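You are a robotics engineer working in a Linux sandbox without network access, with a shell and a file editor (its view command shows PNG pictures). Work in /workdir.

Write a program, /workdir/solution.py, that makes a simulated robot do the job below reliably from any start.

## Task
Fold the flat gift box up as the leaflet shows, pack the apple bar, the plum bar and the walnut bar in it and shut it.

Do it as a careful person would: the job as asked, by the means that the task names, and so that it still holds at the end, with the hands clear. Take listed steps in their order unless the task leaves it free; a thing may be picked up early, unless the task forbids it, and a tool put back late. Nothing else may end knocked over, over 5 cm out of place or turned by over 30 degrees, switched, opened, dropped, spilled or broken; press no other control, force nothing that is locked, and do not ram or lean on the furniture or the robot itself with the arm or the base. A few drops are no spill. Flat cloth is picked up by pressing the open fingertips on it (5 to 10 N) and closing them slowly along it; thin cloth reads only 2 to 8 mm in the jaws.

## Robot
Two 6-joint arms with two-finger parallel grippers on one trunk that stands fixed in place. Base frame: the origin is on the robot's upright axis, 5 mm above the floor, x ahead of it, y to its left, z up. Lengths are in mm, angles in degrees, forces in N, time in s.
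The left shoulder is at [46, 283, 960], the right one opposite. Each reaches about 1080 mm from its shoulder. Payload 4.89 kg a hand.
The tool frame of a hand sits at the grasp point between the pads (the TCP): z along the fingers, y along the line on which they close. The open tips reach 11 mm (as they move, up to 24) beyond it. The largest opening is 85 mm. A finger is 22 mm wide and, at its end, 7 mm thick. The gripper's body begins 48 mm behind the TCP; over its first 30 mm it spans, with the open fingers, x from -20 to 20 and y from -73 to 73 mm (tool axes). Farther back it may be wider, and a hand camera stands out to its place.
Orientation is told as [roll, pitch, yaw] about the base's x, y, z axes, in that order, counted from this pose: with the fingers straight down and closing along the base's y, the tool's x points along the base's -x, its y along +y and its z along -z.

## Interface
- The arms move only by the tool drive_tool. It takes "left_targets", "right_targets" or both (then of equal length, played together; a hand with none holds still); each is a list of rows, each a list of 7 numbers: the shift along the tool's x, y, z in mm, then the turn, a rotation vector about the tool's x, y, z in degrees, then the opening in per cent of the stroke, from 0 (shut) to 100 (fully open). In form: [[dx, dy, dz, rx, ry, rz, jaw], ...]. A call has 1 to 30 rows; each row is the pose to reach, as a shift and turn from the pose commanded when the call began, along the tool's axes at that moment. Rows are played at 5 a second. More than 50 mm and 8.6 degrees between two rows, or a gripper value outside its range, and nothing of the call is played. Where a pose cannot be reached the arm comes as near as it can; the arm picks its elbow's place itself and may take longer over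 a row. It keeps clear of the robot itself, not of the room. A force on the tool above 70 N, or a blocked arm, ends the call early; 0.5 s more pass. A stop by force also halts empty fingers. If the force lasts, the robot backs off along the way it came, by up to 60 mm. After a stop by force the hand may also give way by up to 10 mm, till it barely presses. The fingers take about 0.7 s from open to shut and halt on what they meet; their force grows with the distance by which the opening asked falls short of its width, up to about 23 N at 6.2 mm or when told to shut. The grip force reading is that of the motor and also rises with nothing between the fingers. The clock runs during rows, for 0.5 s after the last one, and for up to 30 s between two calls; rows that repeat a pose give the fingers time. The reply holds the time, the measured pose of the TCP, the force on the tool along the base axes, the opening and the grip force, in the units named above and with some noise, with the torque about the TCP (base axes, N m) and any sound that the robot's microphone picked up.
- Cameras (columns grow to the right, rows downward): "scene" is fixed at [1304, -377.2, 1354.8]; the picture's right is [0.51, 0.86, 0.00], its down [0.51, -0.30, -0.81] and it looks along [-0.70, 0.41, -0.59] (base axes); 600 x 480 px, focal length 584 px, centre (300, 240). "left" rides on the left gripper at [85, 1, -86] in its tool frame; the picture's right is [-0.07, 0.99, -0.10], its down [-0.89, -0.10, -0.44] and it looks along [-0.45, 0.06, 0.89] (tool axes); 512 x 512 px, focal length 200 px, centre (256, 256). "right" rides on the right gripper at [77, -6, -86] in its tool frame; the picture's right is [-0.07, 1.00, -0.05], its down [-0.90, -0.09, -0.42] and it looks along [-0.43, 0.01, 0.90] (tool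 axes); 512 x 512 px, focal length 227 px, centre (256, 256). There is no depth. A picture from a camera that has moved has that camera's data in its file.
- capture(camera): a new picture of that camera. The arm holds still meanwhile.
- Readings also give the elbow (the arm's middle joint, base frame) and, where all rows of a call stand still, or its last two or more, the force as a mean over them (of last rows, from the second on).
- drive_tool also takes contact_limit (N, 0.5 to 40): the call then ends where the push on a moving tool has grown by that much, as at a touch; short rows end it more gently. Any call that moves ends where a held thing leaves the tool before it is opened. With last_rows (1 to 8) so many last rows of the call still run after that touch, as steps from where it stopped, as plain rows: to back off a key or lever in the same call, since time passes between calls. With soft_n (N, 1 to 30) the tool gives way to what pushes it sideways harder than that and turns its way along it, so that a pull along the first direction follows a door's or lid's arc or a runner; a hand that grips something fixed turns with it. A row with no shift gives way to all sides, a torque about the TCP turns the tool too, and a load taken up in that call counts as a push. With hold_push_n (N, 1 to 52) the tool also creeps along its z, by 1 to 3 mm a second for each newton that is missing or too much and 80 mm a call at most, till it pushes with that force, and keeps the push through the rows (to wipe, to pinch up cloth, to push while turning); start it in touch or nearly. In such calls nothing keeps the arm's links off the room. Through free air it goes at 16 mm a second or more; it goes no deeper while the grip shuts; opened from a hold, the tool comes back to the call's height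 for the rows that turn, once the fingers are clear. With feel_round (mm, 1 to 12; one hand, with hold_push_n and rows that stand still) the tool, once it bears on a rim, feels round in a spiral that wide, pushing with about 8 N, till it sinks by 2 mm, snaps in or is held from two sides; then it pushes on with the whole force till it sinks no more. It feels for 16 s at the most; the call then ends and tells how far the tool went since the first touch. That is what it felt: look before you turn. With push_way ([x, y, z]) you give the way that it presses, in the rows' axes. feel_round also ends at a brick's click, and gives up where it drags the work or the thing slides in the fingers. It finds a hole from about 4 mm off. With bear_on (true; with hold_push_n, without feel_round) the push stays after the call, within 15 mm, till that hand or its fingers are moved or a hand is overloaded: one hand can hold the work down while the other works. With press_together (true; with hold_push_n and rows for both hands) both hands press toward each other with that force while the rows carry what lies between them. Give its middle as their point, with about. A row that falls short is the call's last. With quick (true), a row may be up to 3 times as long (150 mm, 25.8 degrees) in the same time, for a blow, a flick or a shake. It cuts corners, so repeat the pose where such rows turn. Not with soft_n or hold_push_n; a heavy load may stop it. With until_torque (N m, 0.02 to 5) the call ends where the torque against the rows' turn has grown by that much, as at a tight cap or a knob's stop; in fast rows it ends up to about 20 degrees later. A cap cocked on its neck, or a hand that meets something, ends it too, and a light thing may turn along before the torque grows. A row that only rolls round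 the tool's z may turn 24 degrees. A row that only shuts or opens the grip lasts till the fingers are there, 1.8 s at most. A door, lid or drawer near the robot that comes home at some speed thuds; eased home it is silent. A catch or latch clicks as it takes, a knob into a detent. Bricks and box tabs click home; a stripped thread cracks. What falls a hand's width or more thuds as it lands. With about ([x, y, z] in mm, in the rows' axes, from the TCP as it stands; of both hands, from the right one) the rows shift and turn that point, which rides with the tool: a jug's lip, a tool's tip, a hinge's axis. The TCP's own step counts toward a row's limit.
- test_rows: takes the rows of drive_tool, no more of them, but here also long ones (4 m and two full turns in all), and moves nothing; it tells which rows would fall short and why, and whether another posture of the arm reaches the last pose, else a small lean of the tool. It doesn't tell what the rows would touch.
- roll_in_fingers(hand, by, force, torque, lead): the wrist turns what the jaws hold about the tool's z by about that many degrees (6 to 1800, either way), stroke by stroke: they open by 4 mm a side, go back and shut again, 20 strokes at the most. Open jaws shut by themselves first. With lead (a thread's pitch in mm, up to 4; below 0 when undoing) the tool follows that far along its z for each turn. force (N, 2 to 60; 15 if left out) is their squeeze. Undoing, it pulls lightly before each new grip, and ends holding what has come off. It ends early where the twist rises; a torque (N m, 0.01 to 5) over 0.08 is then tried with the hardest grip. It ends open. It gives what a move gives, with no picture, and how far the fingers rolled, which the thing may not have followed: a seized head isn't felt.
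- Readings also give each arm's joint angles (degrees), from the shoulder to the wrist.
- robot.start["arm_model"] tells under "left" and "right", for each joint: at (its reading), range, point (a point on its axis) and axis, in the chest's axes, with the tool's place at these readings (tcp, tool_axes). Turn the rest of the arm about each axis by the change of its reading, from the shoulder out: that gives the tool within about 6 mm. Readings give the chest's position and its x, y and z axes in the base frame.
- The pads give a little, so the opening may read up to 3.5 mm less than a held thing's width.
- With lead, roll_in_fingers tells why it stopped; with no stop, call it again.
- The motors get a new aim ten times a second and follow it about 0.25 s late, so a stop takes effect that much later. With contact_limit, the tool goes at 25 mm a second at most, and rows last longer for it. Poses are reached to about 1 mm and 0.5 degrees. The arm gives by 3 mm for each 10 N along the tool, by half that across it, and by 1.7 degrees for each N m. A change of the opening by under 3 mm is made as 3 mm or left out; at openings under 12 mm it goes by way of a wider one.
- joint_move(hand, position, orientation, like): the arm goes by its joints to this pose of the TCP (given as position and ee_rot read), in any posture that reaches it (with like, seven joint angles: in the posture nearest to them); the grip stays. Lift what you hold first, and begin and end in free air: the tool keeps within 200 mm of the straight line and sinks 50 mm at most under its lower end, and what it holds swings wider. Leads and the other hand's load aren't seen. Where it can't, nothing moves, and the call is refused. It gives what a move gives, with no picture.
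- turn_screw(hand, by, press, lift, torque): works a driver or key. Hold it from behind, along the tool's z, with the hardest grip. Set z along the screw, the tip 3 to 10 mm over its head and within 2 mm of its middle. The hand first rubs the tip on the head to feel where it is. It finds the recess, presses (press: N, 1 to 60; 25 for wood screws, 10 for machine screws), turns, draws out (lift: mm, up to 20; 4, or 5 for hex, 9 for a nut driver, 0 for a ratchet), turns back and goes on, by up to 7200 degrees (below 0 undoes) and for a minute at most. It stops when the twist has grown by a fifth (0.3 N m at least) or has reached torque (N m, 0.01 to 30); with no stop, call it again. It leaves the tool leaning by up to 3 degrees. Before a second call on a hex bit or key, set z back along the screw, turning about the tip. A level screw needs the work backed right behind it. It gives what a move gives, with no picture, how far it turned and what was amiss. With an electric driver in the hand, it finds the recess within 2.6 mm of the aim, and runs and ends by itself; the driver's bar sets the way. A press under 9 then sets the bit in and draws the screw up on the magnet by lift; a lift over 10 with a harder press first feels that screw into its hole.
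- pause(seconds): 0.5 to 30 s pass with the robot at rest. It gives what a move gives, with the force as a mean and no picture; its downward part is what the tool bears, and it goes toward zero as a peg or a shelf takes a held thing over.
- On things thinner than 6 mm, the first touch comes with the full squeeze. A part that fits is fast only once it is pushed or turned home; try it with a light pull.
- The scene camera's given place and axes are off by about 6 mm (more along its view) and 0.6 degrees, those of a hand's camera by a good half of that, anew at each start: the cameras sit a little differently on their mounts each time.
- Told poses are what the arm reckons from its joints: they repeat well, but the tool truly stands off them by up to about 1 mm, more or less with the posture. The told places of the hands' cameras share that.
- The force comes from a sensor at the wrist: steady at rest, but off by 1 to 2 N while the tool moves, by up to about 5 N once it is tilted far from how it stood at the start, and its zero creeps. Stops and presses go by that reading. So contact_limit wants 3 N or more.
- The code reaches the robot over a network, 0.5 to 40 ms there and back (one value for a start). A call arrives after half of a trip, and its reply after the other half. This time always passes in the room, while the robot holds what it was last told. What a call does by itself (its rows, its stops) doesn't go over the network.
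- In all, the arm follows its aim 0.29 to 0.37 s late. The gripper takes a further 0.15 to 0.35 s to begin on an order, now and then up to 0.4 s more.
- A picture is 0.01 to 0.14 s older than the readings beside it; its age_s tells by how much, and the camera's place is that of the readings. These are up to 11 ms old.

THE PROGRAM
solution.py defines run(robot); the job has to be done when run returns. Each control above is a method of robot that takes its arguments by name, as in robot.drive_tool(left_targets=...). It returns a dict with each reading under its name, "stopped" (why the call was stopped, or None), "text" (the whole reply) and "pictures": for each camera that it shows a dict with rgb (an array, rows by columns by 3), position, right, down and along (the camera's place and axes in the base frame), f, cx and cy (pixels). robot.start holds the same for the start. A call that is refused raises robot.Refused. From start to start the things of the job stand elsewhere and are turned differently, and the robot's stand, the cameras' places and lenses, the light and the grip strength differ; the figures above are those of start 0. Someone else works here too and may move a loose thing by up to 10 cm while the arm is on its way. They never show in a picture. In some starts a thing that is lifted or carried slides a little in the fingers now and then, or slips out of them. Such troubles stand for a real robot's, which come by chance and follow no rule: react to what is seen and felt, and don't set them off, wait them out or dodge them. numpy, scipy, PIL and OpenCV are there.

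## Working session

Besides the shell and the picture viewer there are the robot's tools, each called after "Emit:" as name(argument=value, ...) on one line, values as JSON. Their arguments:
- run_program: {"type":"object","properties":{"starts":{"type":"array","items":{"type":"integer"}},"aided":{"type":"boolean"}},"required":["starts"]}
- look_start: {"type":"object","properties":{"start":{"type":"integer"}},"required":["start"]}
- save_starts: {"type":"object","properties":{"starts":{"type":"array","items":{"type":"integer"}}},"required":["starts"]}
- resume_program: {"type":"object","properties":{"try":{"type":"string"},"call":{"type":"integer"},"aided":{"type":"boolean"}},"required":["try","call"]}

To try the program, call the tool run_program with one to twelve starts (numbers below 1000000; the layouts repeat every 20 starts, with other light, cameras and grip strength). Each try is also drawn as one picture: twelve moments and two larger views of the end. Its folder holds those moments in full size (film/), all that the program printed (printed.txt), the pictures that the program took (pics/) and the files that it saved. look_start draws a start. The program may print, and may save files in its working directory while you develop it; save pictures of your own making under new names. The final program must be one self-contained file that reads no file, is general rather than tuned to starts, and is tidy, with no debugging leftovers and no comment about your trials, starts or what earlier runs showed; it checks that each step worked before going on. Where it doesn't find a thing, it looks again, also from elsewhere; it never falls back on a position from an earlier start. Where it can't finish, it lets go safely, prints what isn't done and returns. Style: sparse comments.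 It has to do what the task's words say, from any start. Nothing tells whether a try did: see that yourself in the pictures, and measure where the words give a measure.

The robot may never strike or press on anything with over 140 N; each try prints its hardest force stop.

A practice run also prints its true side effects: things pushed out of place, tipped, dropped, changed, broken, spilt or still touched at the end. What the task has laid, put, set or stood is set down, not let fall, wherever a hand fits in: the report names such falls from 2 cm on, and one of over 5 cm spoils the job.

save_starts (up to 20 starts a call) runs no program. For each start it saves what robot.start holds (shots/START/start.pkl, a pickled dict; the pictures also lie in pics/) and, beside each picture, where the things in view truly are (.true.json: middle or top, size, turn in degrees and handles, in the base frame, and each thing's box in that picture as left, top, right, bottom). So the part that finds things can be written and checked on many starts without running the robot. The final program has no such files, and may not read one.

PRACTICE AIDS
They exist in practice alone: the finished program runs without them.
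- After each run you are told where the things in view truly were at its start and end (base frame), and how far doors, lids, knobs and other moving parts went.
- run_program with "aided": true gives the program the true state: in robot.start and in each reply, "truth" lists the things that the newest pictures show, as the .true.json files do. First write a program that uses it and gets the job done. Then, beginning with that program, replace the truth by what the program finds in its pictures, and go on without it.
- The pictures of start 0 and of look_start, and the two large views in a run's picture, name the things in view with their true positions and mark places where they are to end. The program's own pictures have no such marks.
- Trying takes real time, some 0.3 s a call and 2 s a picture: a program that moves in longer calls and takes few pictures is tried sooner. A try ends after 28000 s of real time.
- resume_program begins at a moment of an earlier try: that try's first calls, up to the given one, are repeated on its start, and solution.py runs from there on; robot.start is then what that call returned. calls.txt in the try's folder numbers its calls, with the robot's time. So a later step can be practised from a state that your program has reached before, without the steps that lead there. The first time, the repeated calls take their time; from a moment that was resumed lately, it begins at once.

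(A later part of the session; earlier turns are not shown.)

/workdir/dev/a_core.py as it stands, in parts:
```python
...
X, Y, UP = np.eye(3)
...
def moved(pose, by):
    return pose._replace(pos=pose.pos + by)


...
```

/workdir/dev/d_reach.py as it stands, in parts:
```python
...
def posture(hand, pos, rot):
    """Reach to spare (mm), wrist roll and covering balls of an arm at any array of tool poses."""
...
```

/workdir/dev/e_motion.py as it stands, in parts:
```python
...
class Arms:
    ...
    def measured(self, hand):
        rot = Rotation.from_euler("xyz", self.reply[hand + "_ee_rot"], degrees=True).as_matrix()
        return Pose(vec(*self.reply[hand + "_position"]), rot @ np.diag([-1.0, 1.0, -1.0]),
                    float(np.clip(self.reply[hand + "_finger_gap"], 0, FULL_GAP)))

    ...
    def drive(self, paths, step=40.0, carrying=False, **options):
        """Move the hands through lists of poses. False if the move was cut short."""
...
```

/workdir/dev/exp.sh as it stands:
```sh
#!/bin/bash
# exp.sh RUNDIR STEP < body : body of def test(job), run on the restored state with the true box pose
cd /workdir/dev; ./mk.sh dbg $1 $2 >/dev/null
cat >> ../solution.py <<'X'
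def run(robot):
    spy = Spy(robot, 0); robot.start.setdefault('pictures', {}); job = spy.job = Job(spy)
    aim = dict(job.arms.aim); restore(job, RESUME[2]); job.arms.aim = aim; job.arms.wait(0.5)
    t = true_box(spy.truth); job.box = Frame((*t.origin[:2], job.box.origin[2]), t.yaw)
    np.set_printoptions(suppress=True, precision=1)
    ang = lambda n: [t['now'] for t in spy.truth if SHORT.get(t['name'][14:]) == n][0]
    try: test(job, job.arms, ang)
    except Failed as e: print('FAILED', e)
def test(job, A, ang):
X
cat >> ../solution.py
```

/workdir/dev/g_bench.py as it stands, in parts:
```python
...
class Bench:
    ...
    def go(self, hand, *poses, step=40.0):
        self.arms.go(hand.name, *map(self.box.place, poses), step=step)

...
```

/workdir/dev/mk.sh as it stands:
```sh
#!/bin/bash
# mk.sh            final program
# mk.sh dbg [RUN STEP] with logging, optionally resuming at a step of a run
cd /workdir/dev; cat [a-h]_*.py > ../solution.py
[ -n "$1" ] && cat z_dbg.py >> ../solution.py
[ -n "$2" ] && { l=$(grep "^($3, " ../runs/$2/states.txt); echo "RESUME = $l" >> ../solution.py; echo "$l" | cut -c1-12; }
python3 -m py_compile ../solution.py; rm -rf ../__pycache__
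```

```bash
cd /workdir/dev && cat c_vision.py; cat z_dbg.py; tail -30 ../solution.py
```

```text
# ---------------------------------------------------------------- vision

WARM, GREEN, LIGHT = range(3)
BAR_LENGTH, BAR_WIDTH, BAR_HEIGHT = 101.0, 34.5, 17.0
BAR_HUES = {"apple": (32, 95), "plum": (-135, -70), "walnut": (-18, 22)}
Bar = namedtuple("Bar", "frame length width whole")


def is_card(warm, green, *_):
    return (np.abs(warm) < 0.16) & (np.abs(green) < 0.12)


def is_table(warm, green, light, table):
    return (np.abs(warm / table[WARM] - 1.05) < 0.25) & (np.abs(green - table[GREEN]) < 0.1) & (light < table[LIGHT] + 0.25)


def is_paper(warm, green, light, table):
    return (np.abs(warm / table[WARM] - 0.5) < 0.3) & (np.abs(green) < 0.13) & (light > table[LIGHT] / 3)


def is_pale(warm, green, light, table):
    return (warm < table[WARM] / 3) & (light > table[LIGHT] + 0.3)


class View:
    """A picture as warmth, greenness and lightness, with the camera that took it."""

    def __init__(self, camera, picture, error):
        self.camera = camera
        red, green, blue = np.moveaxis(np.log(cv2.GaussianBlur(np.float32(picture["rgb"]), (0, 0), 0.7) + 8), 2, 0)
        self.tones = np.dstack([red - blue, green - (red + blue) / 2, (red + green + blue) / 3])
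        self.focal, self.middle = picture["f"], vec(picture["cx"], picture["cy"])
        self.told = vec(*picture["position"]), np.column_stack([picture[k] for k in ("right", "down", "along")])
        self.correct(error)

    def correct(self, error):
        eye, axes = self.told
        self.eye = eye + axes @ error[:3]
        self.axes = axes @ Rotation.from_rotvec(error[3:], degrees=True).as_matrix()

    def project(self, points):
        p = (points - self.eye) @ self.axes
        return np.where(p[..., 2:] > 20, self.middle + self.focal * p[..., :2] / np.maximum(p[..., 2:], 20), -1e4)

    def rays(self, pixels):
        return (pixels - self.middle) / self.focal @ self.axes[:, :2].T + self.axes[:, 2]

    def sample(self, pixels):
        """Tones at these pixels; NaN outside the picture."""
        grid = np.float32(pixels - 0.5).reshape(len(pixels), -1, 2)
        tones = cv2.remap(self.tones, grid, None, cv2.INTER_LINEAR, borderValue=(np.nan,) * 3)
        return tones.reshape(*pixels.shape[:-1], 3)

    def at(self, points):
        return self.sample(self.project(points))


class Grid:
    """A level square of cells, rows along x and columns along y."""

    def __init__(self, middle, half, step):
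        self.corner, self.step = vec(*middle) - (half, half, 0), step
        self.points = self.corner + np.moveaxis(np.mgrid[0:2 * half + 0.1:step, 0:2 * half + 0.1:step, 0:1], 0, -1)[:, :, 0]

    def cells(self, points):
        return np.clip(np.rint((points - self.corner)[..., :2] / self.step), 0, len(self.points) - 1).astype(np.int32)

    def read(self, image, points):
        cells = self.cells(points)
        return image[cells[..., 0], cells[..., 1]]

    def cover(self, polygons):
        mask = np.zeros(self.points.shape[:2], np.uint8)
        for polygon in polygons:
            cv2.fillConvexPoly(mask, cv2.convexHull(self.cells(polygon)[:, ::-1].copy()), 1)
        return mask > 0

    def depth(self, mask):
        """Distance from the mask's border, positive inside."""
        inside, outside = (cv2.distanceTransform(np.uint8(m), cv2.DIST_L2, 5) for m in (mask, ~mask))
        return np.clip(inside - outside, -250, 250) * self.step

    def match(self, images, half, stencils, yaws):
        """The frame at which stencils(grid, frame) gather the most of the images, and how much."""
        patch, best = Grid((0, 0, 0), half, self.step), (None, -np.inf)
        for yaw in yaws:
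            scores = sum(cv2.filter2D(np.float32(image), -1, np.float32(stencil), borderType=cv2.BORDER_CONSTANT)
                         for image, stencil in zip(images, stencils(patch, Frame((0, 0, 0), yaw))))
            if scores.max() > best[1]:
                best = Frame(self.points.reshape(-1, 3)[scores.argmax()], yaw), scores.max()
        return best


def rectangle(x0, x1, y0, y1, z=0.0):
    return np.array([(x0, y0, z), (x1, y0, z), (x1, y1, z), (x0, y1, z)])


def contrast(inside, outside):
    return inside / inside.sum() - outside / outside.sum()


def blend(layers):
    """Mean of the layers where they are known, else zero."""
    layers = np.array(layers, float)
    return np.nansum(layers, 0) / np.maximum(np.isfinite(layers).sum(0), 1)


def outline_marks(view, box, slabs, reach):
    """Points on the box's silhouette, their outward normals in the picture, and where the picture has the edge."""
    points, ahead = [], []
    for slab in slabs.values():
        flat, ways = along_outline(slab.outline, 7)
        for w in (0, CARD) if slab.sure else ():
            points.append(on_slab(slab, flat, w))
            ahead.append(on_slab(slab, flat + ways, w))
    points, ahead = np.vstack(points), np.vstack(ahead)
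    pixels = view.project(box.world(points))
    normals = (view.project(box.world(ahead)) - pixels)[:, ::-1] * (1, -1)
    normals /= np.linalg.norm(normals, axis=1, keepdims=True) + 1e-9
    probes = pixels[:, None] + normals[:, None] * vec(-6, -3, -0.15, 0.15, 3, 6)[:, None]
    card = strikes(slabs, box.local(view.eye), view.rays(probes) @ box.axes)
    sense = card[:, :3].sum(1) - card[:, 3:].sum(1)
    keep = np.abs(sense) == 3
    points, pixels, normals = points[keep], pixels[keep], (normals * sense[:, None] / 3)[keep]
    if not keep.any():
        return points, normals, pixels

    steps = np.arange(-40, 40.1, 0.5)
    tones = view.sample(pixels[:, None] + normals[:, None] * steps[:, None])
    kernel = np.float32([[0, 0, 1, 1, 1, 1, 0.6] + [0] * 8]) / 4.6
    inner, outer = cv2.filter2D(tones, -1, kernel), cv2.filter2D(tones, -1, kernel[:, ::-1].copy())
    bright = np.nanpercentile(np.r_[inner[:, len(steps) // 2, LIGHT], 0], 80)
    lit = (inner[..., LIGHT] > bright - 0.6) & (outer[..., LIGHT] > bright - 0.7)
    span = np.maximum(reach * view.focal / np.linalg.norm(box.world(points) - view.eye, axis=1), 2.5)[:, None]
    drop = np.where(lit & (np.abs(steps) <= span), (inner - outer)[..., WARM], 0)
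    peak = (drop * (1 - 0.25 * np.abs(steps) / span)).argmax(1)
    height = drop[np.arange(len(drop)), peak, None]
    weight = np.maximum(drop - 0.6 * height, 0) * (np.abs(steps - steps[peak, None]) < 3) + 1e-12
    offset = np.where(height[:, 0] > 0.14, weight @ steps / weight.sum(1), np.nan)
    seen = lit[:, len(steps) // 2]
    return points[seen], normals[seen], (pixels + normals * offset[:, None])[seen]


def misses(view, box, marks):
    points, normals, edges = marks
    return ((view.project(box.world(points)) - edges) * normals).sum(1)


class Eyes:
    def __init__(self, robot):
        self.robot = robot
        self.errors = {camera: np.zeros(6) for camera in ("scene", "left", "right")}
        self.card, self.table = {}, {}

    def view(self, camera, picture=None):
        picture = picture or self.robot.capture(camera=camera)["pictures"][camera]
        return View(camera, picture, self.errors[camera])

    def search(self, views, slabs, near, half, swing):
        """The box's rough place near a frame on the table, from its outline against the cooler table."""
        grid, layers = Grid(near.origin, half, 5), []
        for view in views:
            tones = view.at(grid.points)
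            warm = np.where(tones[..., LIGHT] > np.percentile(view.tones[..., LIGHT], 75) - 0.6, tones[..., WARM], np.nan)
            warm -= np.nanpercentile(np.r_[warm.ravel(), 0], 15)
            layers.append(np.interp(warm, [0, 0.35, 0.65, 0.9], [-1, 1, 1, -1]))

        def stencils(patch, frame):
            inside = patch.cover(frame.world(on_slab(s, s.outline)) for s in slabs.values())
            return [contrast(inside, ~inside & (patch.depth(inside) > -22))]

        return grid.match([blend(layers)], 380, stencils, near.yaw + np.arange(-swing, swing, 3))[0]

    def fit(self, views, box, slabs, reaches, height_doubt=0.01, calibrate=False):
        """Lay the box's silhouette on the pictures' edges; if asked, also find how the cameras sit."""
        cameras = sorted({v.camera for v in views}) if calibrate else []
        doubts = np.concatenate([(30, 30, height_doubt, 10)] + [
            vec(3, 3, 4, 0.35, 0.35, 0.35) * (2 if c == "scene" else 1) for c in cameras])
        state = np.concatenate([np.zeros(4)] + [self.errors[c] for c in cameras])

        def apply(x):
            self.errors.update(zip(cameras, x[4:].reshape(-1, 6).copy()))
            for view in views:
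                view.correct(self.errors[view.camera])
            return Frame(box.origin + x[:3], box.yaw + x[3])

        def residuals(x, marks, scale):
            frame = apply(x)
            miss = np.nan_to_num(np.concatenate([misses(v, frame, m) for v, m in zip(views, marks)]))
            return np.r_[np.sign(miss) * np.sqrt(np.log1p((miss / scale) ** 2)), x / doubts]

        for reach in reaches:
            frame = apply(state)
            marks = [outline_marks(v, frame, slabs, reach) for v in views]
            state = least_squares(residuals, state, x_scale=doubts, args=(marks, max(1, reach / 4)), max_nfev=15).x
        return apply(state)

    def agreement(self, views, box, slabs):
        """The share of the silhouette that the pictures bear out, in the direction where it is least."""
        shares = np.zeros((2, 2))
        for view in views:
            marks = outline_marks(view, box, slabs, 4)
            miss = np.nan_to_num(misses(view, box, marks), nan=99)
            pixels = view.project(box.world(marks[0]))
            for share, way in zip(shares, (X, Y)):
                slope = np.abs(((view.project(box.world(marks[0] + way)) - pixels) * marks[1]).sum(1))
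                share += slope @ (np.abs(miss) < 2), slope.sum()
        return (shares[:, 0] / (shares[:, 1] + 2)).min()

    def learn_tones(self, views, box):
        """Note the tones of the flat card and of the table in each camera: colours are judged against them."""
        grid = Grid(box.origin, 400, 5)
        depth = grid.depth(grid.cover(box.world(on_slab(s, s.outline)) for s in folded({}).values()))
        for camera in {v.camera for v in views}:
            card, table = (np.vstack([v.at(grid.points[where]) for v in views if v.camera == camera])
                           for where in (depth > 8, (depth < -10) & (depth > -70)))
            card, table = (tones[np.isfinite(tones[:, WARM])] for tones in (card, table))
            if len(card) > 400:
                card = np.median(card[card[:, WARM] > np.percentile(card[:, WARM], 80) - 0.1], 0)
                table = table[(table[:, LIGHT] > card[LIGHT] - 0.75) & (table[:, WARM] < card[WARM] - 0.2)]
                if len(table) > 100:
                    table = table[table[:, WARM] < np.percentile(table[:, WARM], 15) + 0.08]
                    self.card[camera], self.table[camera] = card, np.median(table, 0) - card

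    def share(self, views, points, test):
        """In what share of the views that see each point its tones, less the card's, pass the test."""
        votes = [np.full(points.shape[:-1], np.nan)]
        for view in views:
            if view.camera in self.card:
                tones = np.moveaxis(view.at(points) - self.card[view.camera], -1, 0)
                votes.append(np.where(tones[LIGHT] > -0.8, test(*tones, self.table[view.camera]), np.nan))
        return blend(votes)

    def bare_table(self, views, box):
        """The corners of what the views show of the table round the box."""
        grid = Grid(box.origin, 700, 5)
        bare = grid.depth(self.share(views, grid.points, is_table) > 0.6) > 8
        _, parts = cv2.connectedComponents(np.uint8(bare), connectivity=4)
        near = parts[grid.cover([box.world(rectangle(-170, 170, -220, 370))]) & bare]
        points = np.vstack([grid.points[np.isin(parts, np.flatnonzero(np.bincount(near) > 30))], box.origin])
        return points[cv2.convexHull(np.float32(points[:, :2]), returnPoints=False).ravel()]

    def find_leaflet(self, views, box):
        """The middle of the leaflet's foot, y toward its back; None if there is none."""
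        grid = Grid(box.origin, 700, 5)
        paper = self.share(views, grid.points, is_paper) - self.share(views, grid.points, is_table)

        def stencils(patch, frame):
            def strip(half, y0, y1):
                return patch.cover([frame.world(rectangle(-half, half, y0, y1))])

            foot = strip(LEAFLET_HALF, 3, 20)
            return [2 * contrast(foot, strip(LEAFLET_HALF, -25, -3))
                    + contrast(foot & ~strip(LEAFLET_HALF - 50, 0, 25), strip(LEAFLET_HALF + 50, 3, 20) & ~foot)]

        def likeness(found):
            frame, score = found
            face = frame.world(np.mgrid[-200:201:8, 0.03:1:0.03].reshape(2, -1).T @ [X, LEAFLET_SLOPE])
            facing = [view for view in views if frame.local(view.eye) @ np.cross(X, LEAFLET_SLOPE) > 0]
            blank, printed = (self.share(facing, face, test).mean() for test in (is_paper, is_card))
            return score + 3 * min(blank / 0.6, printed / 0.15, 1)

        best = max((grid.match([paper], 270, stencils, range(yaw, yaw + 20, 2)) for yaw in range(0, 360, 20)), key=likeness)
        return best[0] if likeness(best) > 5.5 else None

    def bar_maps(self, views, name, box, slabs, grid):
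        """Where the views show a bar's colour, where a label or glare, and where the table or the box."""
        def tinted(warm, green, light, table):
            tint = warm - table[WARM] / 2 + 1j * (green + 0.02)
            return (np.abs(tint) > 0.13) & (np.digitize(np.angle(tint, deg=True), BAR_HUES[name]) == 1)

        def shadow(view, slab):
            rays = box.world(on_slab(slab, slab.outline)) - view.eye
            return view.eye + rays * (grid.corner[2] - view.eye[2]) / rays[:, 2:]

        coloured, pale, ground, seen = maps = np.zeros((4, *grid.points.shape[:2]))
        for view in views:
            on_box = grid.depth(grid.cover(shadow(view, slab) for slab in slabs.values())) > -7
            card = self.share([view], grid.points, lambda warm, green, *_: (warm < 0.2) & (np.abs(green) < 0.12)) * on_box
            coloured += self.share([view], grid.points, tinted) * (1 - card)
            pale += self.share([view], grid.points, is_pale)
            ground += np.maximum(self.share([view], grid.points, is_table), card)
            seen += self.share([view], grid.points, lambda *_: True)
        return maps[:3] / np.maximum(seen, 1)

    def find_bar(self, views, name, box, slabs, middle, half, allowed):
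        """The bar of this name within so many mm of a point on the table, or None."""
        def stencils(patch, frame):
            along, across, _ = np.moveaxis(np.abs(frame.local(patch.points)), -1, 0)
            body, label = (along < BAR_LENGTH / 2 - 2) & (across < BAR_WIDTH / 2 - 2), (along < 20) & (across < 9)
            around = (along < 75) & (across < 42) & ((along > 62) | (across > 28))
            return contrast(body & (along > 28), around) - label / label.sum() / 2, contrast(around, body) / 2

        grid = Grid(middle + UP * BAR_HEIGHT, half, 3)
        coloured, _, ground = self.bar_maps(views, name, box, slabs, grid)
        frame, score = grid.match([coloured * allowed(grid.points), ground], 90, stencils, range(0, 180, 6))
        if score < 0.7:
            return None
        grid = Grid(frame.origin, 80, 1)
        coloured, pale, _ = self.bar_maps(views, name, box, slabs, grid)
        mask = (coloured + pale > 0.45) & allowed(grid.points) & grid.cover([frame.world(rectangle(-66, 66, -27, 27))])
        count, parts = cv2.connectedComponents(cv2.morphologyEx(np.uint8(mask), cv2.MORPH_OPEN, np.ones((5, 5), np.uint8)))
        mask = np.isin(parts, [i for i in range(1, count) if coloured[parts == i].sum() > 100])
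        if not mask.any():
            return None
        centre, sides, yaw = cv2.minAreaRect(np.float32(grid.points[mask][:, :2]))
        if abs(max(sides) - BAR_LENGTH) > 16 or abs(min(sides) - BAR_WIDTH) > 10:
            return Bar(Frame((*frame.origin[:2], middle[2]), frame.yaw), BAR_LENGTH, BAR_WIDTH, False)
        return Bar(Frame((*centre, middle[2]), yaw + 90 * (sides[0] < sides[1])), max(sides), min(sides), True)


# ---- dev only
import pickle, sys
SHORT = {'right side':'RS','left side':'LS','right front ear':'RFE','left front ear':'LFE','right back ear':'RBE','left back ear':'LBE','front wall':'FW','wall top':'WT','inner wall':'IW','back wall':'BW','lid':'LID','lid flap':'FLAP','right lid wing':'RW','left lid wing':'LW'}
def f1(v): return '('+','.join(f'{x:.1f}' for x in v)+')'
def log(*a):
    with open('log.txt','a') as f: print(*a, file=f)
def true_box(T):
    T = {t['name'].replace('flat gift box','').strip(): t for t in T}
    ref = {'right side':(81.5,0),'left side':(-81.5,0),'front wall':(0,-86.6),'back wall':(0,86.6)}
    A = [(0,0)]+[ref[n] for n in ref if n in T]; Bp = [T['']['centre'][:2]]+[T[n]['pivot'][:2] for n in ref if n in T]
    ys = [T['']['yaw']]
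    A, Bp = np.array(A,float), np.array(Bp,float)
    a, b = A-A.mean(0), Bp-Bp.mean(0)
    yaw = T['']['yaw']
    if len(A) > 2: yaw += wrap(np.degrees(np.arctan2((a[:,0]*b[:,1]-a[:,1]*b[:,0]).sum(), (a*b).sum()))-yaw)*.6
    o = Bp.mean(0)-turn(UP,yaw)[:2,:2]@A.mean(0)
    z = (T['']['centre'][2]+sum(T['']['foot_top_z']))/3-1.5
    return Frame((*o,z), yaw)
class Spy:
    def __init__(s, robot, n=0):
        s.r, s.start, s.Refused, s.n = robot, robot.start, robot.Refused, n
        s.job = None; s.seen = {}; s.truth = robot.start.get('truth')
    def __getattr__(s, name):
        def call(**kw):
            r = getattr(s.r, name)(**kw); s.n += 1
            fr = sys._getframe(1)
            while fr.f_back and (type(fr.f_locals.get('self')).__name__ != 'Job' or fr.f_code.co_name in ('go','fly','travel','go_both','attempt','look','<listcomp>')) and fr.f_code.co_name not in ('run','main'): fr = fr.f_back
            line = f"{s.n} {fr.f_code.co_name}"
            B = s.job.box if s.job and s.job.box else Frame((0,0,0),0)
            if name == 'capture': line += ' cap '+kw['camera']
            if name == 'test_rows':
                log(line, r['text'][:200]); return r
            if 'left_position' in r and name != 'capture':
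                line += f" {r['time_s']:.0f}s"
                for h in ('left','right'):
                    if h+'_targets' in kw or name != 'drive_tool':
                        R = Rotation.from_euler('xyz', r[h+'_ee_rot'], degrees=True).as_matrix() @ np.diag([-1.,1,-1])
                        g = r[h+'_finger_gap']
                        line += f" {h[0]}{f1(B.local(vec(*r[h+'_position'])+R[:,2]*tip_reach(g)))} F{f1(vec(*r[h+'_wrist_force'])@B.axes)}" + (f" g{g:.0f}" if g > 1 else '')
            if r.get('truth'):
                s.truth = r['truth']; line += ' |'
                for t in r['truth']:
                    n = t['name'].replace('flat gift box','').strip()
                    if n in ('', 'leaflet') or n.endswith(' bar'):
                        c = B.local(t['centre']); k = 'LEAF' if n == 'leaflet' else n[:1] or 'B'
                        v = vec(*c, wrap(t['yaw']-B.yaw), t['tilt']); txt = f"{k}({c[0]:.0f},{c[1]:.0f},{c[2]:.0f},{v[3]:.0f}d"+(f",tilt{t['tilt']}" if t['tilt'] else '')+')'
                        if n: v = vec(*t['centre'], t['yaw'], t['tilt']); s.seen.setdefault(k, v)
                    elif 'now' in t: k = SHORT[n]; v = vec(t['now']); txt = f"{k}={t['now']:.0f}"
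                    else: continue
                    if np.abs(v-s.seen.get(k, 0)).max() > (.9 if len(v) == 1 else 1.3): s.seen[k] = v; line += ' '+txt
            extra = [l[:160] for l in r['text'].split('\n') if not l.startswith(('left_','right_','time_s','chest','left joints','right joints'))] if name != 'capture' else []
            log(line, *extra)
            return r
        return call

def spy_on(cls, name, fmt):
    f = getattr(cls, name)
    def g(self, *a, **k):
        r = f(self, *a, **k); log('  ', name, fmt(self, r, *a)); return r
    setattr(cls, name, g)
def box_err(j):
    T = j.arms.robot.truth
    if not T or not any(t['name']=='flat gift box' for t in T): return ''
    t = true_box(T); return 'err'+f1([*j.box.local(t.origin), wrap(t.yaw-j.box.yaw)]).replace('.',"'")
def bar_err(j, r, name):
    if not r: return name+' None'
    t = [t for t in j.arms.robot.truth or [] if t['name']==name+' bar']
    return f"{name} {r.length:.0f}x{r.width:.0f} "+(f1([*r.frame.local(t[0]['centre'])[:2], wrap(t[0]['yaw']-r.frame.yaw,180)]) if t else '')
spy_on(Eyes, 'agreement', lambda s, r, *a: f'{r:.2f}')
spy_on(Bench, 'shows', lambda s, r, *a: f'{a[0]} {r}')
spy_on(Bench, 'track', lambda s, r, *a: f'{r:.1f} '+box_err(s))
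spy_on(Bench, 'survey', lambda s, r, *a: box_err(s)+str({k: v.round(1).tolist() for k, v in s.eyes.errors.items()}))
spy_on(Bench, 'spot_bar', lambda s, r, n, *a: bar_err(s, r, n))
spy_on(Bench, 'best_place', lambda s, r, *a: f"{f1(r[0].origin-s.box.origin)} {r[0].yaw-s.box.yaw:.0f} {r[1].name}")
def dump(j):
    F = lambda f: f and (f.origin.tolist(), f.yaw); L = lambda d: {k: v.tolist() for k, v in d.items()}
    return dict(box=F(j.box), leaflet=F(j.leaflet), folds=j.folds, bars={k: (F(b.frame), b.length, b.width, b.whole) for k, b in j.bars.items()}, packed=list(j.packed), corners=np.round(j.table_corners).tolist(), width=j.bar_width,
                errors=L(j.eyes.errors), card=L(j.eyes.card), table=L(j.eyes.table), lead=j.lead and j.lead.name, aim={h: (a.pos.tolist(), a.rot.tolist(), float(a.gap)) for h, a in j.arms.aim.items()})
def restore(j, d):
    A = lambda d: {k: np.array(v) for k, v in d.items()}
    j.box, j.leaflet, j.folds, j.packed, j.bar_width = Frame(*d['box']), Frame(*d['leaflet']), d['folds'], dict.fromkeys(d['packed']), d['width']
    j.bars = {k: Bar(Frame(*b[0]), *b[1:]) for k, b in d['bars'].items()}
    j.eyes.errors, j.eyes.card, j.eyes.table = A(d['errors']), A(d['card']), A(d['table'])
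    j.hands = [Hand(n, j.box) for n in PARKS]; j.lead = j.hands[d['lead'] == 'right']; j.aid = j.other(j.lead)
    j.arms.aim = {h: Pose(np.array(a[0]), np.array(a[1]), a[2]) for h, a in d['aim'].items()}
    j.table_corners = d.get('corners', []); j.look(); j.map_table()
RESUME, LAST = None, 99
def run(robot):
    spy = Spy(robot, RESUME[1] if RESUME else 0)
    if RESUME: robot.start.setdefault('pictures', {})
    job = spy.job = Job(spy)
    if RESUME: restore(job, RESUME[2])
    try:
        for k, (what, step) in enumerate(job.steps()):
            if (RESUME and k < RESUME[0]) or k > LAST: continue
            log('STEP', k, spy.n, what)
            with open('states.txt', 'a') as f: print(repr((k, spy.n, dump(job))), file=f)
            step()
        log('DONE')
    except (Failed, robot.Refused) as e: log('FAILED', e); print('FAILED', e)
    job.stand_clear(); job.look('scene', 'right')
    log('END', ' '.join(f'{k}={v[0]:.0f}' for k, v in spy.seen.items() if len(v) == 1))
    spy = Spy(robot, RESUME[1] if RESUME else 0)
    if RESUME: robot.start.setdefault('pictures', {})
    job = spy.job = Job(spy)
    if RESUME: restore(job, RESUME[2])
    try:
        for k, (what, step) in enumerate(job.steps()):
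            if (RESUME and k < RESUME[0]) or k > LAST: continue
            log('STEP', k, spy.n, what)
            with open('states.txt', 'a') as f: print(repr((k, spy.n, dump(job))), file=f)
            step()
        log('DONE')
    except (Failed, robot.Refused) as e: log('FAILED', e); print('FAILED', e)
    job.stand_clear(); job.look('scene', 'right')
    log('END', ' '.join(f'{k}={v[0]:.0f}' for k, v in spy.seen.items() if len(v) == 1))
RESUME = (5, 238, {'box': ([559.9806036111405, -199.26937241604858, 748.3665759188435], 85.6245281847014), 'leaflet': ([633.0569298797828, 33.547561664459295, 748.4630481893931], 346.0), 'folds': {('side', -1): 90, ('side', 1): 90, ('ear', 1, 1): 90, ('ear', 1, -1): 90, ('ear', -1, 1): 90, ('ear', -1, -1): 90, 'inner': 90, 'front': 90, 'top': 90}, 'bars': {'apple': (([457.5691320221373, -10.302760145414481, 748.3672836392111], 12.0), 101.0, 34.5, False), 'plum': (([603.2040405273438, -53.54225158691406, 748.3672836392111], 152.62229919433594), 99.78837585449219, 40.18174743652344, True), 'walnut': (([853.5691320221373, -91.30276014541448, 748.3672836392111], 144.0), 101.0, 34.5, False)}, 'packed': [], 'corners': [[1323.0, -51.0, 748.0], [978.0, 134.0, 748.0], [398.0, 119.0, 748.0], [393.0, 109.0, 748.0], [358.0, -31.0, 748.0], [348.0, -76.0, 748.0], [293.0, -361.0, 748.0], [298.0, -366.0, 748.0], [368.0, -381.0, 748.0], [463.0, -401.0, 748.0], [1153.0, -541.0, 748.0], [1208.0, -551.0, 748.0], [1223.0, -551.0, 748.0], [1323.0, -86.0, 748.0], [1214.0, 111.0, 748.0], [1184.0, 111.0, 748.0], [494.0, 66.0, 748.0], [479.0, 61.0, 748.0], [369.0, -9.0, 748.0], [299.0, -329.0, 748.0], [294.0, -354.0, 748.0], [294.0, -359.0, 748.0], [309.0, -364.0, 748.0], [349.0, -374.0, 748.0], [724.0, -454.0, 748.0], [819.0, -474.0, 748.0], [1009.0, -509.0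, 748.0], [1064.0, -519.0, 748.0], [1079.0, -519.0, 748.0], [1211.0, 110.0, 748.0], [1011.0, 155.0, 748.0], [936.0, 165.0, 748.0], [381.0, 40.0, 748.0], [376.0, 20.0, 748.0], [351.0, -95.0, 748.0], [341.0, -370.0, 748.0], [356.0, -375.0, 748.0], [496.0, -405.0, 748.0], [776.0, -465.0, 748.0], [826.0, -475.0, 748.0], [991.0, -505.0, 748.0], [1021.0, -510.0, 748.0], [1191.0, 100.0, 748.0], [1176.0, 115.0, 748.0], [1161.0, 125.0, 748.0], [1146.0, 130.0, 748.0], [1126.0, 135.0, 748.0], [1076.0, 145.0, 748.0], [991.0, 160.0, 748.0], [401.0, 125.0, 748.0], [396.0, 110.0, 748.0], [356.0, -70.0, 748.0], [351.0, -95.0, 748.0], [316.0, -365.0, 748.0], [336.0, -370.0, 748.0], [826.0, -475.0, 748.0], [846.0, -475.0, 748.0], [1021.0, -420.0, 748.0], [1026.0, -415.0, 748.0], [1031.0, -405.0, 748.0]], 'width': 34.5, 'errors': {'scene': [-2.3813607518271063, 0.1618478790237212, 12.947473029562246, 0.39409952458364383, 0.05172072780543188, 0.5081825499965092], 'left': [2.266948247100856, 1.0298882046264202, 1.8742026037509554, -0.2727465111969248, -0.16346824107412888, -0.19716608253520584], 'right': [1.4733163585481701, -0.11781992336107472, 0.22427435744875635, -0.27313624308880985, -0.009463305649274738, 0.38208502828608604]}, 'card': {'left': [0.175690695643425, -0.003215562552213669, 5.054866313934326], 'scene': [0.31016868352890015, -0.01883579231798649, 5.093767166137695], 'right': [0.20442675054073334, 0.003618094138801098, 4.983034133911133]}, 'table': {'left': [-0.3260633945465088, 0.02728716842830181, -0.23958826065063477], 'scene': [-0.38398486375808716, 0.035804420709609985, -0.29216766357421875], 'right': [-0.35515880584716797, 0.013860969804227352, -0.2169027328491211]}, 'lead': 'left', 'aim': {'left': ([585.4211617041304, -119.47773578821938, 847.3153605038868], [[-0.7963078901218311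, 0.0762921852368726, -0.6000610357301167], [0.060929648269272295, 0.9970855040926947, 0.04591378322464884], [0.6018150231520484, 4.117218909994192e-18, -0.798635510047293]], 30.0), 'right': ([358.87167379501824, -208.05231015599642, 764.5186351301577], [[-0.06830589569397318, -0.9971558466935297, 0.03185156225923624], [-0.90373010874747, 0.07536721704368515, 0.4214162706141949], [-0.42261826174069944, 0.0, -0.9063077870366499]], 45.0)}})
def run(robot):
    spy = Spy(robot, 0); robot.start.setdefault('pictures', {}); job = spy.job = Job(spy)
    aim = dict(job.arms.aim); restore(job, RESUME[2]); job.arms.aim = aim; job.arms.wait(0.5)
    t = true_box(spy.truth); job.box = Frame((*t.origin[:2], job.box.origin[2]), t.yaw)
    np.set_printoptions(suppress=True, precision=1)
    ang = lambda n: [t['now'] for t in spy.truth if SHORT.get(t['name'][14:]) == n][0]
    try: test(job, job.arms, ang)
    except Failed as e: print('FAILED', e)
def test(job, A, ang):
    R = A.robot
    for i in range(25):
        r = R.drive_tool(right_targets=[[0,0,1.6*k,0,0,0,0] for k in (1,2,3)])
        if r['stopped']: print(i, r['text']); break
        r = R.drive_tool(right_targets=[[0.3*np.random.randn(),0.3*np.random.randn(),-4.8,0,0,0,0]]*2)
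        if r['stopped']: print(i, r['text']); break
```

Emit:
resume_program(try="052_start42", call=288, aided=true)

```text
start 42: the program ran to its end; ended at 461 s after 9 calls; force stops 1, the hardest at 84 N; side effects: orchard box lid is still touched; picture: runs/055_start42/film.png
truly, at the start (base frame, mm): flat gift box middle [625.0, -230.0, 751.0], turned 85.0 degrees; apple bar middle [457.0, -8.0, 759.0], turned 15.0 degrees; flat gift box inside top [623.0, -229.0, 753.0], turned 85.0 degrees; plum bar middle [604.0, -49.0, 759.0], turned -26.0 degrees; walnut bar middle [853.0, -88.0, 759.0], turned -36.0 degrees; leaflet middle [658.0, 130.0, 882.0], turned -14.0 degrees; flat gift box left back ear middle [506.0, -325.0, 751.0], turned to 0.0 degrees (shut 90.0, open 0.0); flat gift box left lid wing middle [398.0, -306.0, 751.0], turned to 0.0 degrees (shut 90.0, open 0.0); flat gift box left side middle [616.0, -335.0, 751.0], turned to 0.0 degrees (shut 90.0, open 0.0); flat gift box back wall middle [514.0, -220.0, 751.0], turned to -0.0 degrees (shut 90.0, open 0.0); flat gift box lid middle [409.0, -211.0, 751.0], turned to 0.0 degrees (shut 90.0, open 0.0); flat gift box left front ear middle [728.0, -344.0, 751.0], turned to -0.0 degrees (shut 90.0, open 0.0); flat gift box right back ear middle [524.0, -115.0, 751.0], turned to 0.0 degrees (shut 90.0, open 0.0); flat gift box lid flap middle [309.0, -203.0, 751.0], turned to -0.0 degrees (shut 90.0, open 0.0); flat gift box right side middle [634.0, -124.0, 751.0], turned to 0.0 degrees (shut 90.0, open 0.0); flat gift box right lid wing middle [414.0, -116.0, 751.0], turned to 0.0 degrees (shut 90.0, open 0.0)
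truly, at the end (base frame, mm): flat gift box middle [569.0, -203.0, 754.0], turned 86.0 degrees; apple bar middle [457.0, -8.0, 759.0], turned 15.0 degrees; flat gift box inside top [567.0, -203.0, 755.0], turned 86.0 degrees; plum bar middle [604.0, -49.0, 759.0], turned -26.0 degrees; walnut bar middle [853.0, -88.0, 759.0], turned -36.0 degrees; flat gift box lid middle [353.0, -187.0, 751.0], turned to -0.0 degrees (shut 90.0, open 0.0); flat gift box left lid wing middle [343.0, -283.0, 751.0], turned to 0.1 degrees (shut 90.0, open 0.0); flat gift box right lid wing middle [356.0, -107.0, 770.0], turned to 80.6 degrees (shut 90.0, open 0.0); flat gift box back wall middle [458.0, -195.0, 751.0], turned to 1.5 degrees (shut 90.0, open 0.0); flat gift box lid flap middle [267.0, -181.0, 770.0], turned to 76.6 degrees (shut 90.0, open 0.0); flat gift box right back ear middle [489.0, -143.0, 776.0], turned to 89.4 degrees (shut 90.0, open 0.0); flat gift box left back ear middle [481.0, -251.0, 775.0], turned to 90.0 degrees (shut 90.0, open 0.0); flat gift box right side middle [574.0, -122.0, 778.0], turned to 89.4 degrees (shut 90.0, open 0.0); flat gift box left side middle [562.0, -284.0, 778.0], turned to 91.0 degrees (shut 90.0, open 0.0); flat gift box wall top middle [651.0, -209.0, 804.0], turned to 90.9 degrees (shut 90.0, open 0.0); flat gift box front wall middle [654.0, -210.0, 780.0], turned to 89.4 degrees (shut 90.0, open 0.0)
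truly, parts that move: flat gift box left back ear turns from 90 (shut) to 0 (open) degrees: 0 at the start, 0 to 90 on the way, 90 at the end; flat gift box left lid wing turns from 90 (shut) to 0 (open) degrees: 0 at the start, 0 to 0.1 on the way, 0.1 at the end; flat gift box left side turns from 90 (shut) to 0 (open) degrees: 0 at the start, 0 to 91 on the way, 91 at the end; flat gift box back wall turns from 90 (shut) to 0 (open) degrees: -0 at the start, -0 to 1.5 on the way, 1.5 at the end; flat gift box lid turns from 90 (shut) to 0 (open) degrees: 0 at the start, 0 to 0 on the way, -0 at the end; flat gift box left front ear turns from 90 (shut) to 0 (open) degrees: -0 at the start, -0 to -0 on the way, -0 at the end; flat gift box right back ear turns from 90 (shut) to 0 (open) degrees: 0 at the start, 0 to 89.4 on the way, 89.4 at the end; flat gift box lid flap turns from 90 (shut) to 0 (open) degrees: -0 at the start, -0 to 76.7 on the way, 76.6 at the end
2 time_s: 461.1
left_position: [370.7, -163.7, 776.4]
left_ee_rot: [-0.5, -25.6, -94.5]
left_wrist_force: [-0.8, 1.9, 4.6]
left_ft_torque: [-0.04, -0.03, 0.02]
left_finger_gap: 45.1
left_grasp_force: 0.0
left_joint angles: [42.8, 37.1, 0.0, 110.7, 164.0, 69.9, -48.9]
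left_elbow: [243.0, 239.9, 1298.9]
right_position: [325.3, -317.1, 774.0]
right_ee_rot: [0.5, -0.1, 86.2]
right_wrist_force: [-3.6, -0.5, -2.4]
right_ft_torque: [0.05, -0.3, -0.03]
right_finger_gap: 0.0
right_grasp_force: 26.6
right_joint angles: [-6.9, 2.3, 0.0, 157.5, 159.3, 90.0, -93.2]
right_elbow: [78.0, -415.0, 1385.0]
right joints allow a turn about the tool's z of: [260.0, -80.0]
chest position: [0.3, -0.0, 960.1]
chest axes: [[1.0, 0.0, -0.0004], [0.0, 1.0, -0.0001], [0.0004, 0.0001, 1.0]]
stops so far: 1, the hardest at 84 N
stopped in row 3 (right hand): the force on the tool passed its limit at 84 N (the readings are from after the stop); the commanded pose is now the measured one
```

```bash
cd /workdir/runs/052_start42 && ls && grep -nE "^(28[0-9]|29[0-9]) " log.txt | cut -c1-420; sed -n '283,296p' calls.txt | cut -c1-250
```

```text
calls.txt
film
film.png
log.txt
pics
printed.txt
solution.py
states.txt
368:280 hold 450s l(14.4,199.8,7.3) F(3.6,2.9,26.3) g47 | B(-0,-1,5,0d,tilt1) LID=0
369:281 hold 450s l(14.4,199.6,7.2) F(2.7,3.1,35.1) g48 |
370:282 track cap left |
371:283 track cap right |
373:284 track cap left |
374:285 track cap right |
375:286 track cap scene |
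379:287 pry 453s r(-131.3,230.6,40.3) F(-0.1,1.3,0.0) | B(-2,-3,6,-0d,tilt1)
380:288 approach 454s r(-131.5,230.8,1.8) F(0.1,0.5,-0.7) |
381:289 approach 456s r(-131.8,231.4,1.3) F(-0.1,3.7,-2.3) | stops so far: 1, the hardest at 142 N stopped in row 3 (right hand): the force on the tool passed its limit at 142 N (the readings are from after the stop); the commanded pose is now the measured on
383:290 lift_off 456s l(14.5,197.5,8.3) F(0.5,-0.4,0.6) g45 | BW=2 stops so far: 2, the hardest at 142 N stopped in row 1 (right hand): the force on the tool passed its limit at 73 N (the readings are from after the stop); the commanded pose is now the measured one
384:291 lift_off 458s r(-131.8,230.1,1.1) F(0.2,0.7,0.0) g20 | stops so far: 2, the hardest at 142 N
385:292 lift_off 460s r(-131.7,230.0,197.1) F(0.2,0.6,-0.9) g20 | stops so far: 2, the hardest at 142 N
386:293 park 466s l(590.3,173.6,316.6) F(0.1,-0.5,-0.5) | B(-3,-4,3,-0d) stops so far: 2, the hardest at 142 N
387:294 park 470s r(-288.6,116.2,316.8) F(-0.2,0.9,-0.6) | stops so far: 2, the hardest at 142 N
388:295 run cap scene |
389:296 run cap right |
283 450.5 s capture
284 450.7 s capture
285 450.8 s capture
286 450.8 s capture
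287 453.4 s drive_tool
288 454.4 s drive_tool
289 455.7 s drive_tool
290 456.3 s drive_tool
291 458.1 s drive_tool
292 459.7 s drive_tool
293 466.5 s drive_tool
294 470.1 s drive_tool
295 470.1 s capture
296 470.1 s capture
```

```bash
cd /workdir/runs && grep -H "passed its limit" 0[3-5]*/log.txt | sed -E 's/\|.*stopped in/ stopped in/' | cut -c1-210; echo; echo "touches:"; grep -h " approach " 04[4-9]*/log.txt 05*/log.txt | wc -l
```

```text
031_start15/log.txt:3 survey 8s l(-112.0,29.5,230.8) F(0.5,2.7,4.4) g6 r(114.8,20.1,199.9) F(0.1,-0.1,0.4)  stopped in row 1 (left hand): the force on the tool passed its limit at 80 N (the readings are from af
031_start5/log.txt:116 pry 190s r(0.6,-192.2,0.9) F(0.4,0.1,0.1)  stopped in row 4 (right hand): the force on the tool passed its limit at 70 N (the readings are from after the stop); the commanded pose is now 
031_start6/log.txt:290 park 469s l(-152.5,-110.1,207.1) F(-2.9,0.3,-1.0) g11  stopped in row 8 (right hand): the force on the tool passed its limit at 98 N (the readings are from after the stop) (hand on the ot
034_start14/log.txt:6 survey 11s l(-107.4,16.2,210.3) F(2.3,1.8,2.5) g50  stopped in row 6 (left hand): the force on the tool passed its limit at 81 N (the readings are from after the stop); the commanded pose 
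037_start8/log.txt:81 butt 111s r(137.8,0.8,-0.1) F(-1.5,-1.5,3.1)  stopped in row 7 (left hand): the force on the tool passed its limit at 70 N (the readings are from after the stop); the commanded pose is now
039_start31/log.txt:78 pry 100s r(139.2,0.8,1.5) F(-0.6,-0.7,0.6)  stopped in row 5 (left hand): the force on the tool passed its limit at 70 N (the readings are from after the stop); the commanded pose is now 
052_start42/log.txt:289 approach 456s r(-131.8,231.4,1.3) F(-0.1,3.7,-2.3)  stopped in row 3 (right hand): the force on the tool passed its limit at 142 N (the readings are from after the stop); the commanded p
052_start42/log.txt:290 lift_off 456s l(14.5,197.5,8.3) F(0.5,-0.4,0.6) g45  stopped in row 1 (right hand): the force on the tool passed its limit at 73 N (the readings are from after the stop); the commanded p
055_start42/log.txt:9 run 461s r(-131.9,233.8,1.4) F(-0.8,3.6,-2.4)  stopped in row 3 (right hand): the force on the tool passed its limit at 84 N (the readings are from after the stop); the commanded pose is n

touches:
482
```

```bash
cd /workdir/runs && ls -d 0*_start2 0*_start22 0*_start42 0*_start6 0*_start26 0*_start46; for r in $(ls -d 04*_start2 0*_start22 0*_start42 04*_start6 0*_start26 0*_start46 2>/dev/null); do echo == $r; grep " approach " $r/log.txt | cut -c1-100; done 2>/dev/null | head -90
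```

```text
028_start2
031_start2
031_start6
034_start2
034_start6
038_start2
039_start22
039_start26
040_start22
045_start22
049_start22
049_start26
052_start42
052_start46
053_start42
054_start42
055_start42
== 039_start22
== 039_start26
== 040_start22
== 045_start22
57 approach 66s r(-144.0,0.3,2.0) F(-0.1,0.6,-0.3) |
58 approach 67s r(-144.9,0.1,-0.4) F(-0.2,0.9,6.2) |
81 approach 108s l(143.8,0.0,1.6) F(-0.1,0.1,-0.7) |
82 approach 109s l(143.2,0.1,0.2) F(-1.6,1.1,4.1) |
149 approach 234s r(-0.7,-201.4,2.1) F(-0.7,0.2,-0.4) |
150 approach 235s r(0.0,-201.9,-0.3) F(0.2,2.5,4.5) |
228 approach 381s l(132.2,229.1,0.9) F(-0.3,-0.0,-0.3) |
229 approach 382s l(131.9,228.7,0.0) F(1.9,0.6,9.3) |
241 approach 406s l(15.1,351.6,-0.2) F(-0.4,0.2,-0.4) |
242 approach 407s l(14.9,351.9,-4.3) F(0.3,0.0,-0.9) |
243 approach 408s l(15.3,351.5,10.2) F(0.0,0.0,-1.1) |
244 approach 409s l(14.7,321.5,3.4) F(-0.2,0.1,-0.4) |
245 approach 410s l(14.9,321.5,1.0) F(2.0,1.2,6.6) | FLAP=-8
246 approach 411s l(14.8,351.2,10.1) F(-0.3,-0.0,-0.7) | FLAP=-1
273 approach 451s r(-131.6,229.2,2.3) F(-0.4,0.7,-0.3) |
274 approach 452s r(-131.7,229.4,-0.1) F(-2.0,2.2,9.5) |
== 049_start22
55 approach 65s r(-144.5,0.6,2.2) F(0.2,0.5,0.0) |
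56 approach 66s r(-144.4,-0.4,0.1) F(-0.1,0.8,5.9) |
79 approach 107s l(143.8,0.2,1.9) F(-0.3,-0.0,-0.6) |
80 approach 108s l(143.4,0.2,0.3) F(-1.1,1.5,6.2) |
147 approach 233s r(0.0,-201.4,2.2) F(-1.0,-0.1,-0.9) |
148 approach 235s r(-0.8,-201.8,-0.1) F(-2.4,2.3,4.7) |
221 approach 377s l(132.3,230.7,2.4) F(-0.0,0.1,-0.7) |
222 approach 378s l(132.4,229.9,0.3) F(1.2,0.3,6.7) |
234 approach 401s l(15.3,353.6,2.2) F(-0.1,0.1,-0.4) |
235 approach 402s l(15.4,353.3,-2.7) F(-0.0,0.2,-0.2) |
236 approach 403s l(15.5,353.3,12.3) F(-0.3,0.1,-1.0) |
237 approach 404s l(15.5,323.1,5.1) F(0.3,0.2,-0.5) |
238 approach 406s l(15.8,323.0,1.6) F(1.9,1.6,3.2) | FLAP=-4
239 approach 407s l(15.3,353.1,12.2) F(0.0,0.0,-0.8) | FLAP=-1
266 approach 445s r(-131.7,230.4,1.7) F(-0.2,0.4,-0.3) |
267 approach 447s r(-132.2,230.3,0.2) F(-1.5,1.6,8.6) |
== 049_start26
52 approach 63s r(-144.5,-0.0,1.6) F(0.5,-0.4,0.3) |
53 approach 65s r(-143.9,0.2,0.5) F(0.5,2.2,8.6) |
76 approach 103s l(143.5,0.2,1.6) F(0.5,0.2,0.0) |
77 approach 104s l(144.4,0.0,0.2) F(1.5,2.9,7.1) |
144 approach 223s r(0.4,-202.4,1.8) F(-0.0,-0.4,0.7) |
145 approach 224s r(0.7,-202.0,0.5) F(-0.4,2.3,6.7) | B(1,-1,3,-0d)
222 approach 366s l(131.4,229.8,1.3) F(0.6,-0.2,0.1) |
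223 approach 367s l(131.5,230.3,0.4) F(1.7,4.6,10.9) |
235 approach 391s l(14.8,353.2,2.0) F(0.8,-0.0,-0.3) |
236 approach 392s l(14.0,353.0,-2.5) F(0.7,0.0,-0.2) |
237 approach 394s l(14.7,352.9,12.0) F(0.3,-0.1,-0.8) |
238 approach 394s l(13.8,323.1,5.3) F(0.6,-0.2,-0.2) |
239 approach 396s l(14.4,323.0,3.1) F(1.9,-0.1,7.2) |
240 approach 397s l(14.3,353.6,11.9) F(0.4,-0.0,-0.6) |
265 approach 432s r(-132.0,230.5,1.5) F(-0.0,-0.7,0.2) |
266 approach 433s r(-132.1,229.7,-2.8) F(-0.2,-1.0,0.0) |
267 approach 434s r(-132.1,229.8,11.8) F(-0.7,-0.4,-0.6) |
268 approach 435s r(-102.0,230.5,5.2) F(-0.4,-0.7,0.3) |
269 approach 437s r(-102.3,230.7,3.3) F(-1.8,2.8,8.7) |
270 approach 438s r(-132.3,230.6,12.3) F(0.5,-0.9,-0.5) |
== 052_start42
53 approach 62s r(-144.2,0.0,1.9) F(0.3,0.4,-0.1) |
54 approach 64s r(-143.9,0.2,0.4) F(1.5,3.4,8.7) |
73 approach 85s r(-144.3,0.5,1.7) F(0.5,-0.5,-0.1) |
74 approach 86s r(-144.8,0.1,0.4) F(-2.3,3.2,9.3) |
97 approach 124s l(144.8,-0.2,1.8) F(0.2,-0.2,0.5) |
98 approach 125s l(144.2,-0.6,0.3) F(0.7,-0.3,7.0) |
166 approach 246s r(0.5,-201.3,1.3) F(-0.3,0.6,-0.7) |
167 approach 247s r(0.4,-201.1,0.0) F(0.3,3.0,6.4) |
240 approach 385s l(132.0,231.3,1.7) F(0.1,-0.7,-0.1) |
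241 approach 387s l(132.1,230.1,0.3) F(1.6,0.4,9.6) |
253 approach 410s l(14.1,352.8,1.5) F(0.4,-0.6,0.2) |
254 approach 412s l(14.5,352.4,-3.5) F(0.2,-0.5,0.1) |
255 approach 413s l(14.5,352.9,11.7) F(0.4,-0.7,-0.5) |
256 approach 414s l(14.3,322.6,4.4) F(0.4,-0.6,0.4) |
257 approach 415s l(14.1,322.9,1.2) F(-0.7,1.0,5.1) | FLAP=-7
258 approach 416s l(14.4,352.5,11.0) F(0.3,-0.9,-0.1) | FLAP=-1
288 approach 454s r(-131.5,230.8,1.8) F(0.1,0.5,-0.7) |
289 approach 456s r(-131.8,231.4,1.3) F(-0.1,3.7,-2.3) | stops so far: 1, the hardest at 142 N stopp
== 052_start46
52 approach 66s r(-144.5,0.8,2.3) F(-0.2,0.2,0.0) |
53 approach 68s r(-144.6,-0.0,-1.3) F(-0.3,-0.3,3.7) |
76 approach 108s l(144.6,-0.1,2.3) F(-0.5,0.2,-0.1) |
77 approach 109s l(144.5,-0.3,0.1) F(-0.9,1.9,4.6) | B(1,1,1,-0d)
145 approach 235s r(0.2,-200.9,2.5) F(-0.1,-0.0,-0.6) |
146 approach 236s r(-0.0,-200.8,-1.5) F(-0.5,0.2,2.2) |
223 approach 389s l(132.0,230.4,0.5) F(0.2,0.7,0.1) |
224 approach 390s l(132.1,229.9,-0.4) F(1.9,2.8,13.3) |
236 approach 414s l(14.9,353.4,0.1) F(0.4,0.6,0.3) |
237 approach 415s l(14.7,353.2,-5.1) F(0.3,0.7,0.0) |
238 approach 416s l(14.9,353.0,9.3) F(0.1,0.9,-0.1) |
239 approach 417s l(14.7,322.9,2.6) F(0.0,0.7,1.3) |
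```

```bash
cd /workdir/dev && grep -E "^[0-9]+ run" ../runs/055_start42/log.txt | cut -c1-140; ./exp.sh 052_start42 5 <<'X'
    R = A.robot
    m = A.measured('right'); print('spare', posture('right', m.pos, m.rot).spare, m.pos)
    for name, w in (('down', -UP), ('up', UP), ('-x', -X), ('-y', -Y), ('+y', Y)):
        r = R.test_rows(right_targets=[[*map(float, (w*d) @ m.rot),0,0,0,0] for d in range(2, 62, 2)])
        print(name, r['text'][:260])
    for dx in (40, 20, 0):
        A.go('right', moved(A.aim['right'], UP*15)); top = moved(m, X*dx); A.go('right', moved(top, UP*15), top)
        n = 0; fs = []
        for i in range(8):
            r = R.drive_tool(right_targets=[[0,0,z,0,0,0,0] for z in (1.6,3.2,4.8,4.8,4.8,4.8,0,0,0,0)*3])
            A.reply = r
            if r['stopped']:
                print(dx, i, r['text'].split('\n')[-1][:110], r['right_position'], r['right_wrist_force'])
                A.aim['right'] = A.measured('right')._replace(gap=0); A.drive({'right':[moved(top, UP*10), top]})
        print('done', dx)
X
```

```text
1 run cap left | B(-2,-8,6,0d,tilt1) RW=81 BW=1 FLAP=77 RBE=89 LBE=90 RS=90 LS=91 IW=88 WT=91
2 run cap right | FW=89
3 run cap scene |
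4 run 455s l(12.3,192.6,7.2) F(2.7,3.3,35.7) g48 r(-134.7,224.1,1.9) F(0.1,0.3,-0.8) |
5 run 457s r(-131.0,232.9,0.8) F(-0.4,3.7,12.8) | B(0,-0,6,0d,tilt1)
6 run 458s r(-132.1,232.7,2.0) F(0.0,1.0,-0.3) |
7 run 459s r(-131.5,232.7,0.7) F(-1.7,3.3,12.5) |
8 run 460s r(-131.2,233.3,1.9) F(0.1,1.0,-0.6) |
9 run 461s r(-131.9,233.8,1.4) F(-0.8,3.6,-2.4) | stops so far: 1, the hardest at 84 N stopped in row 3 (right hand): the force on the tool 
```

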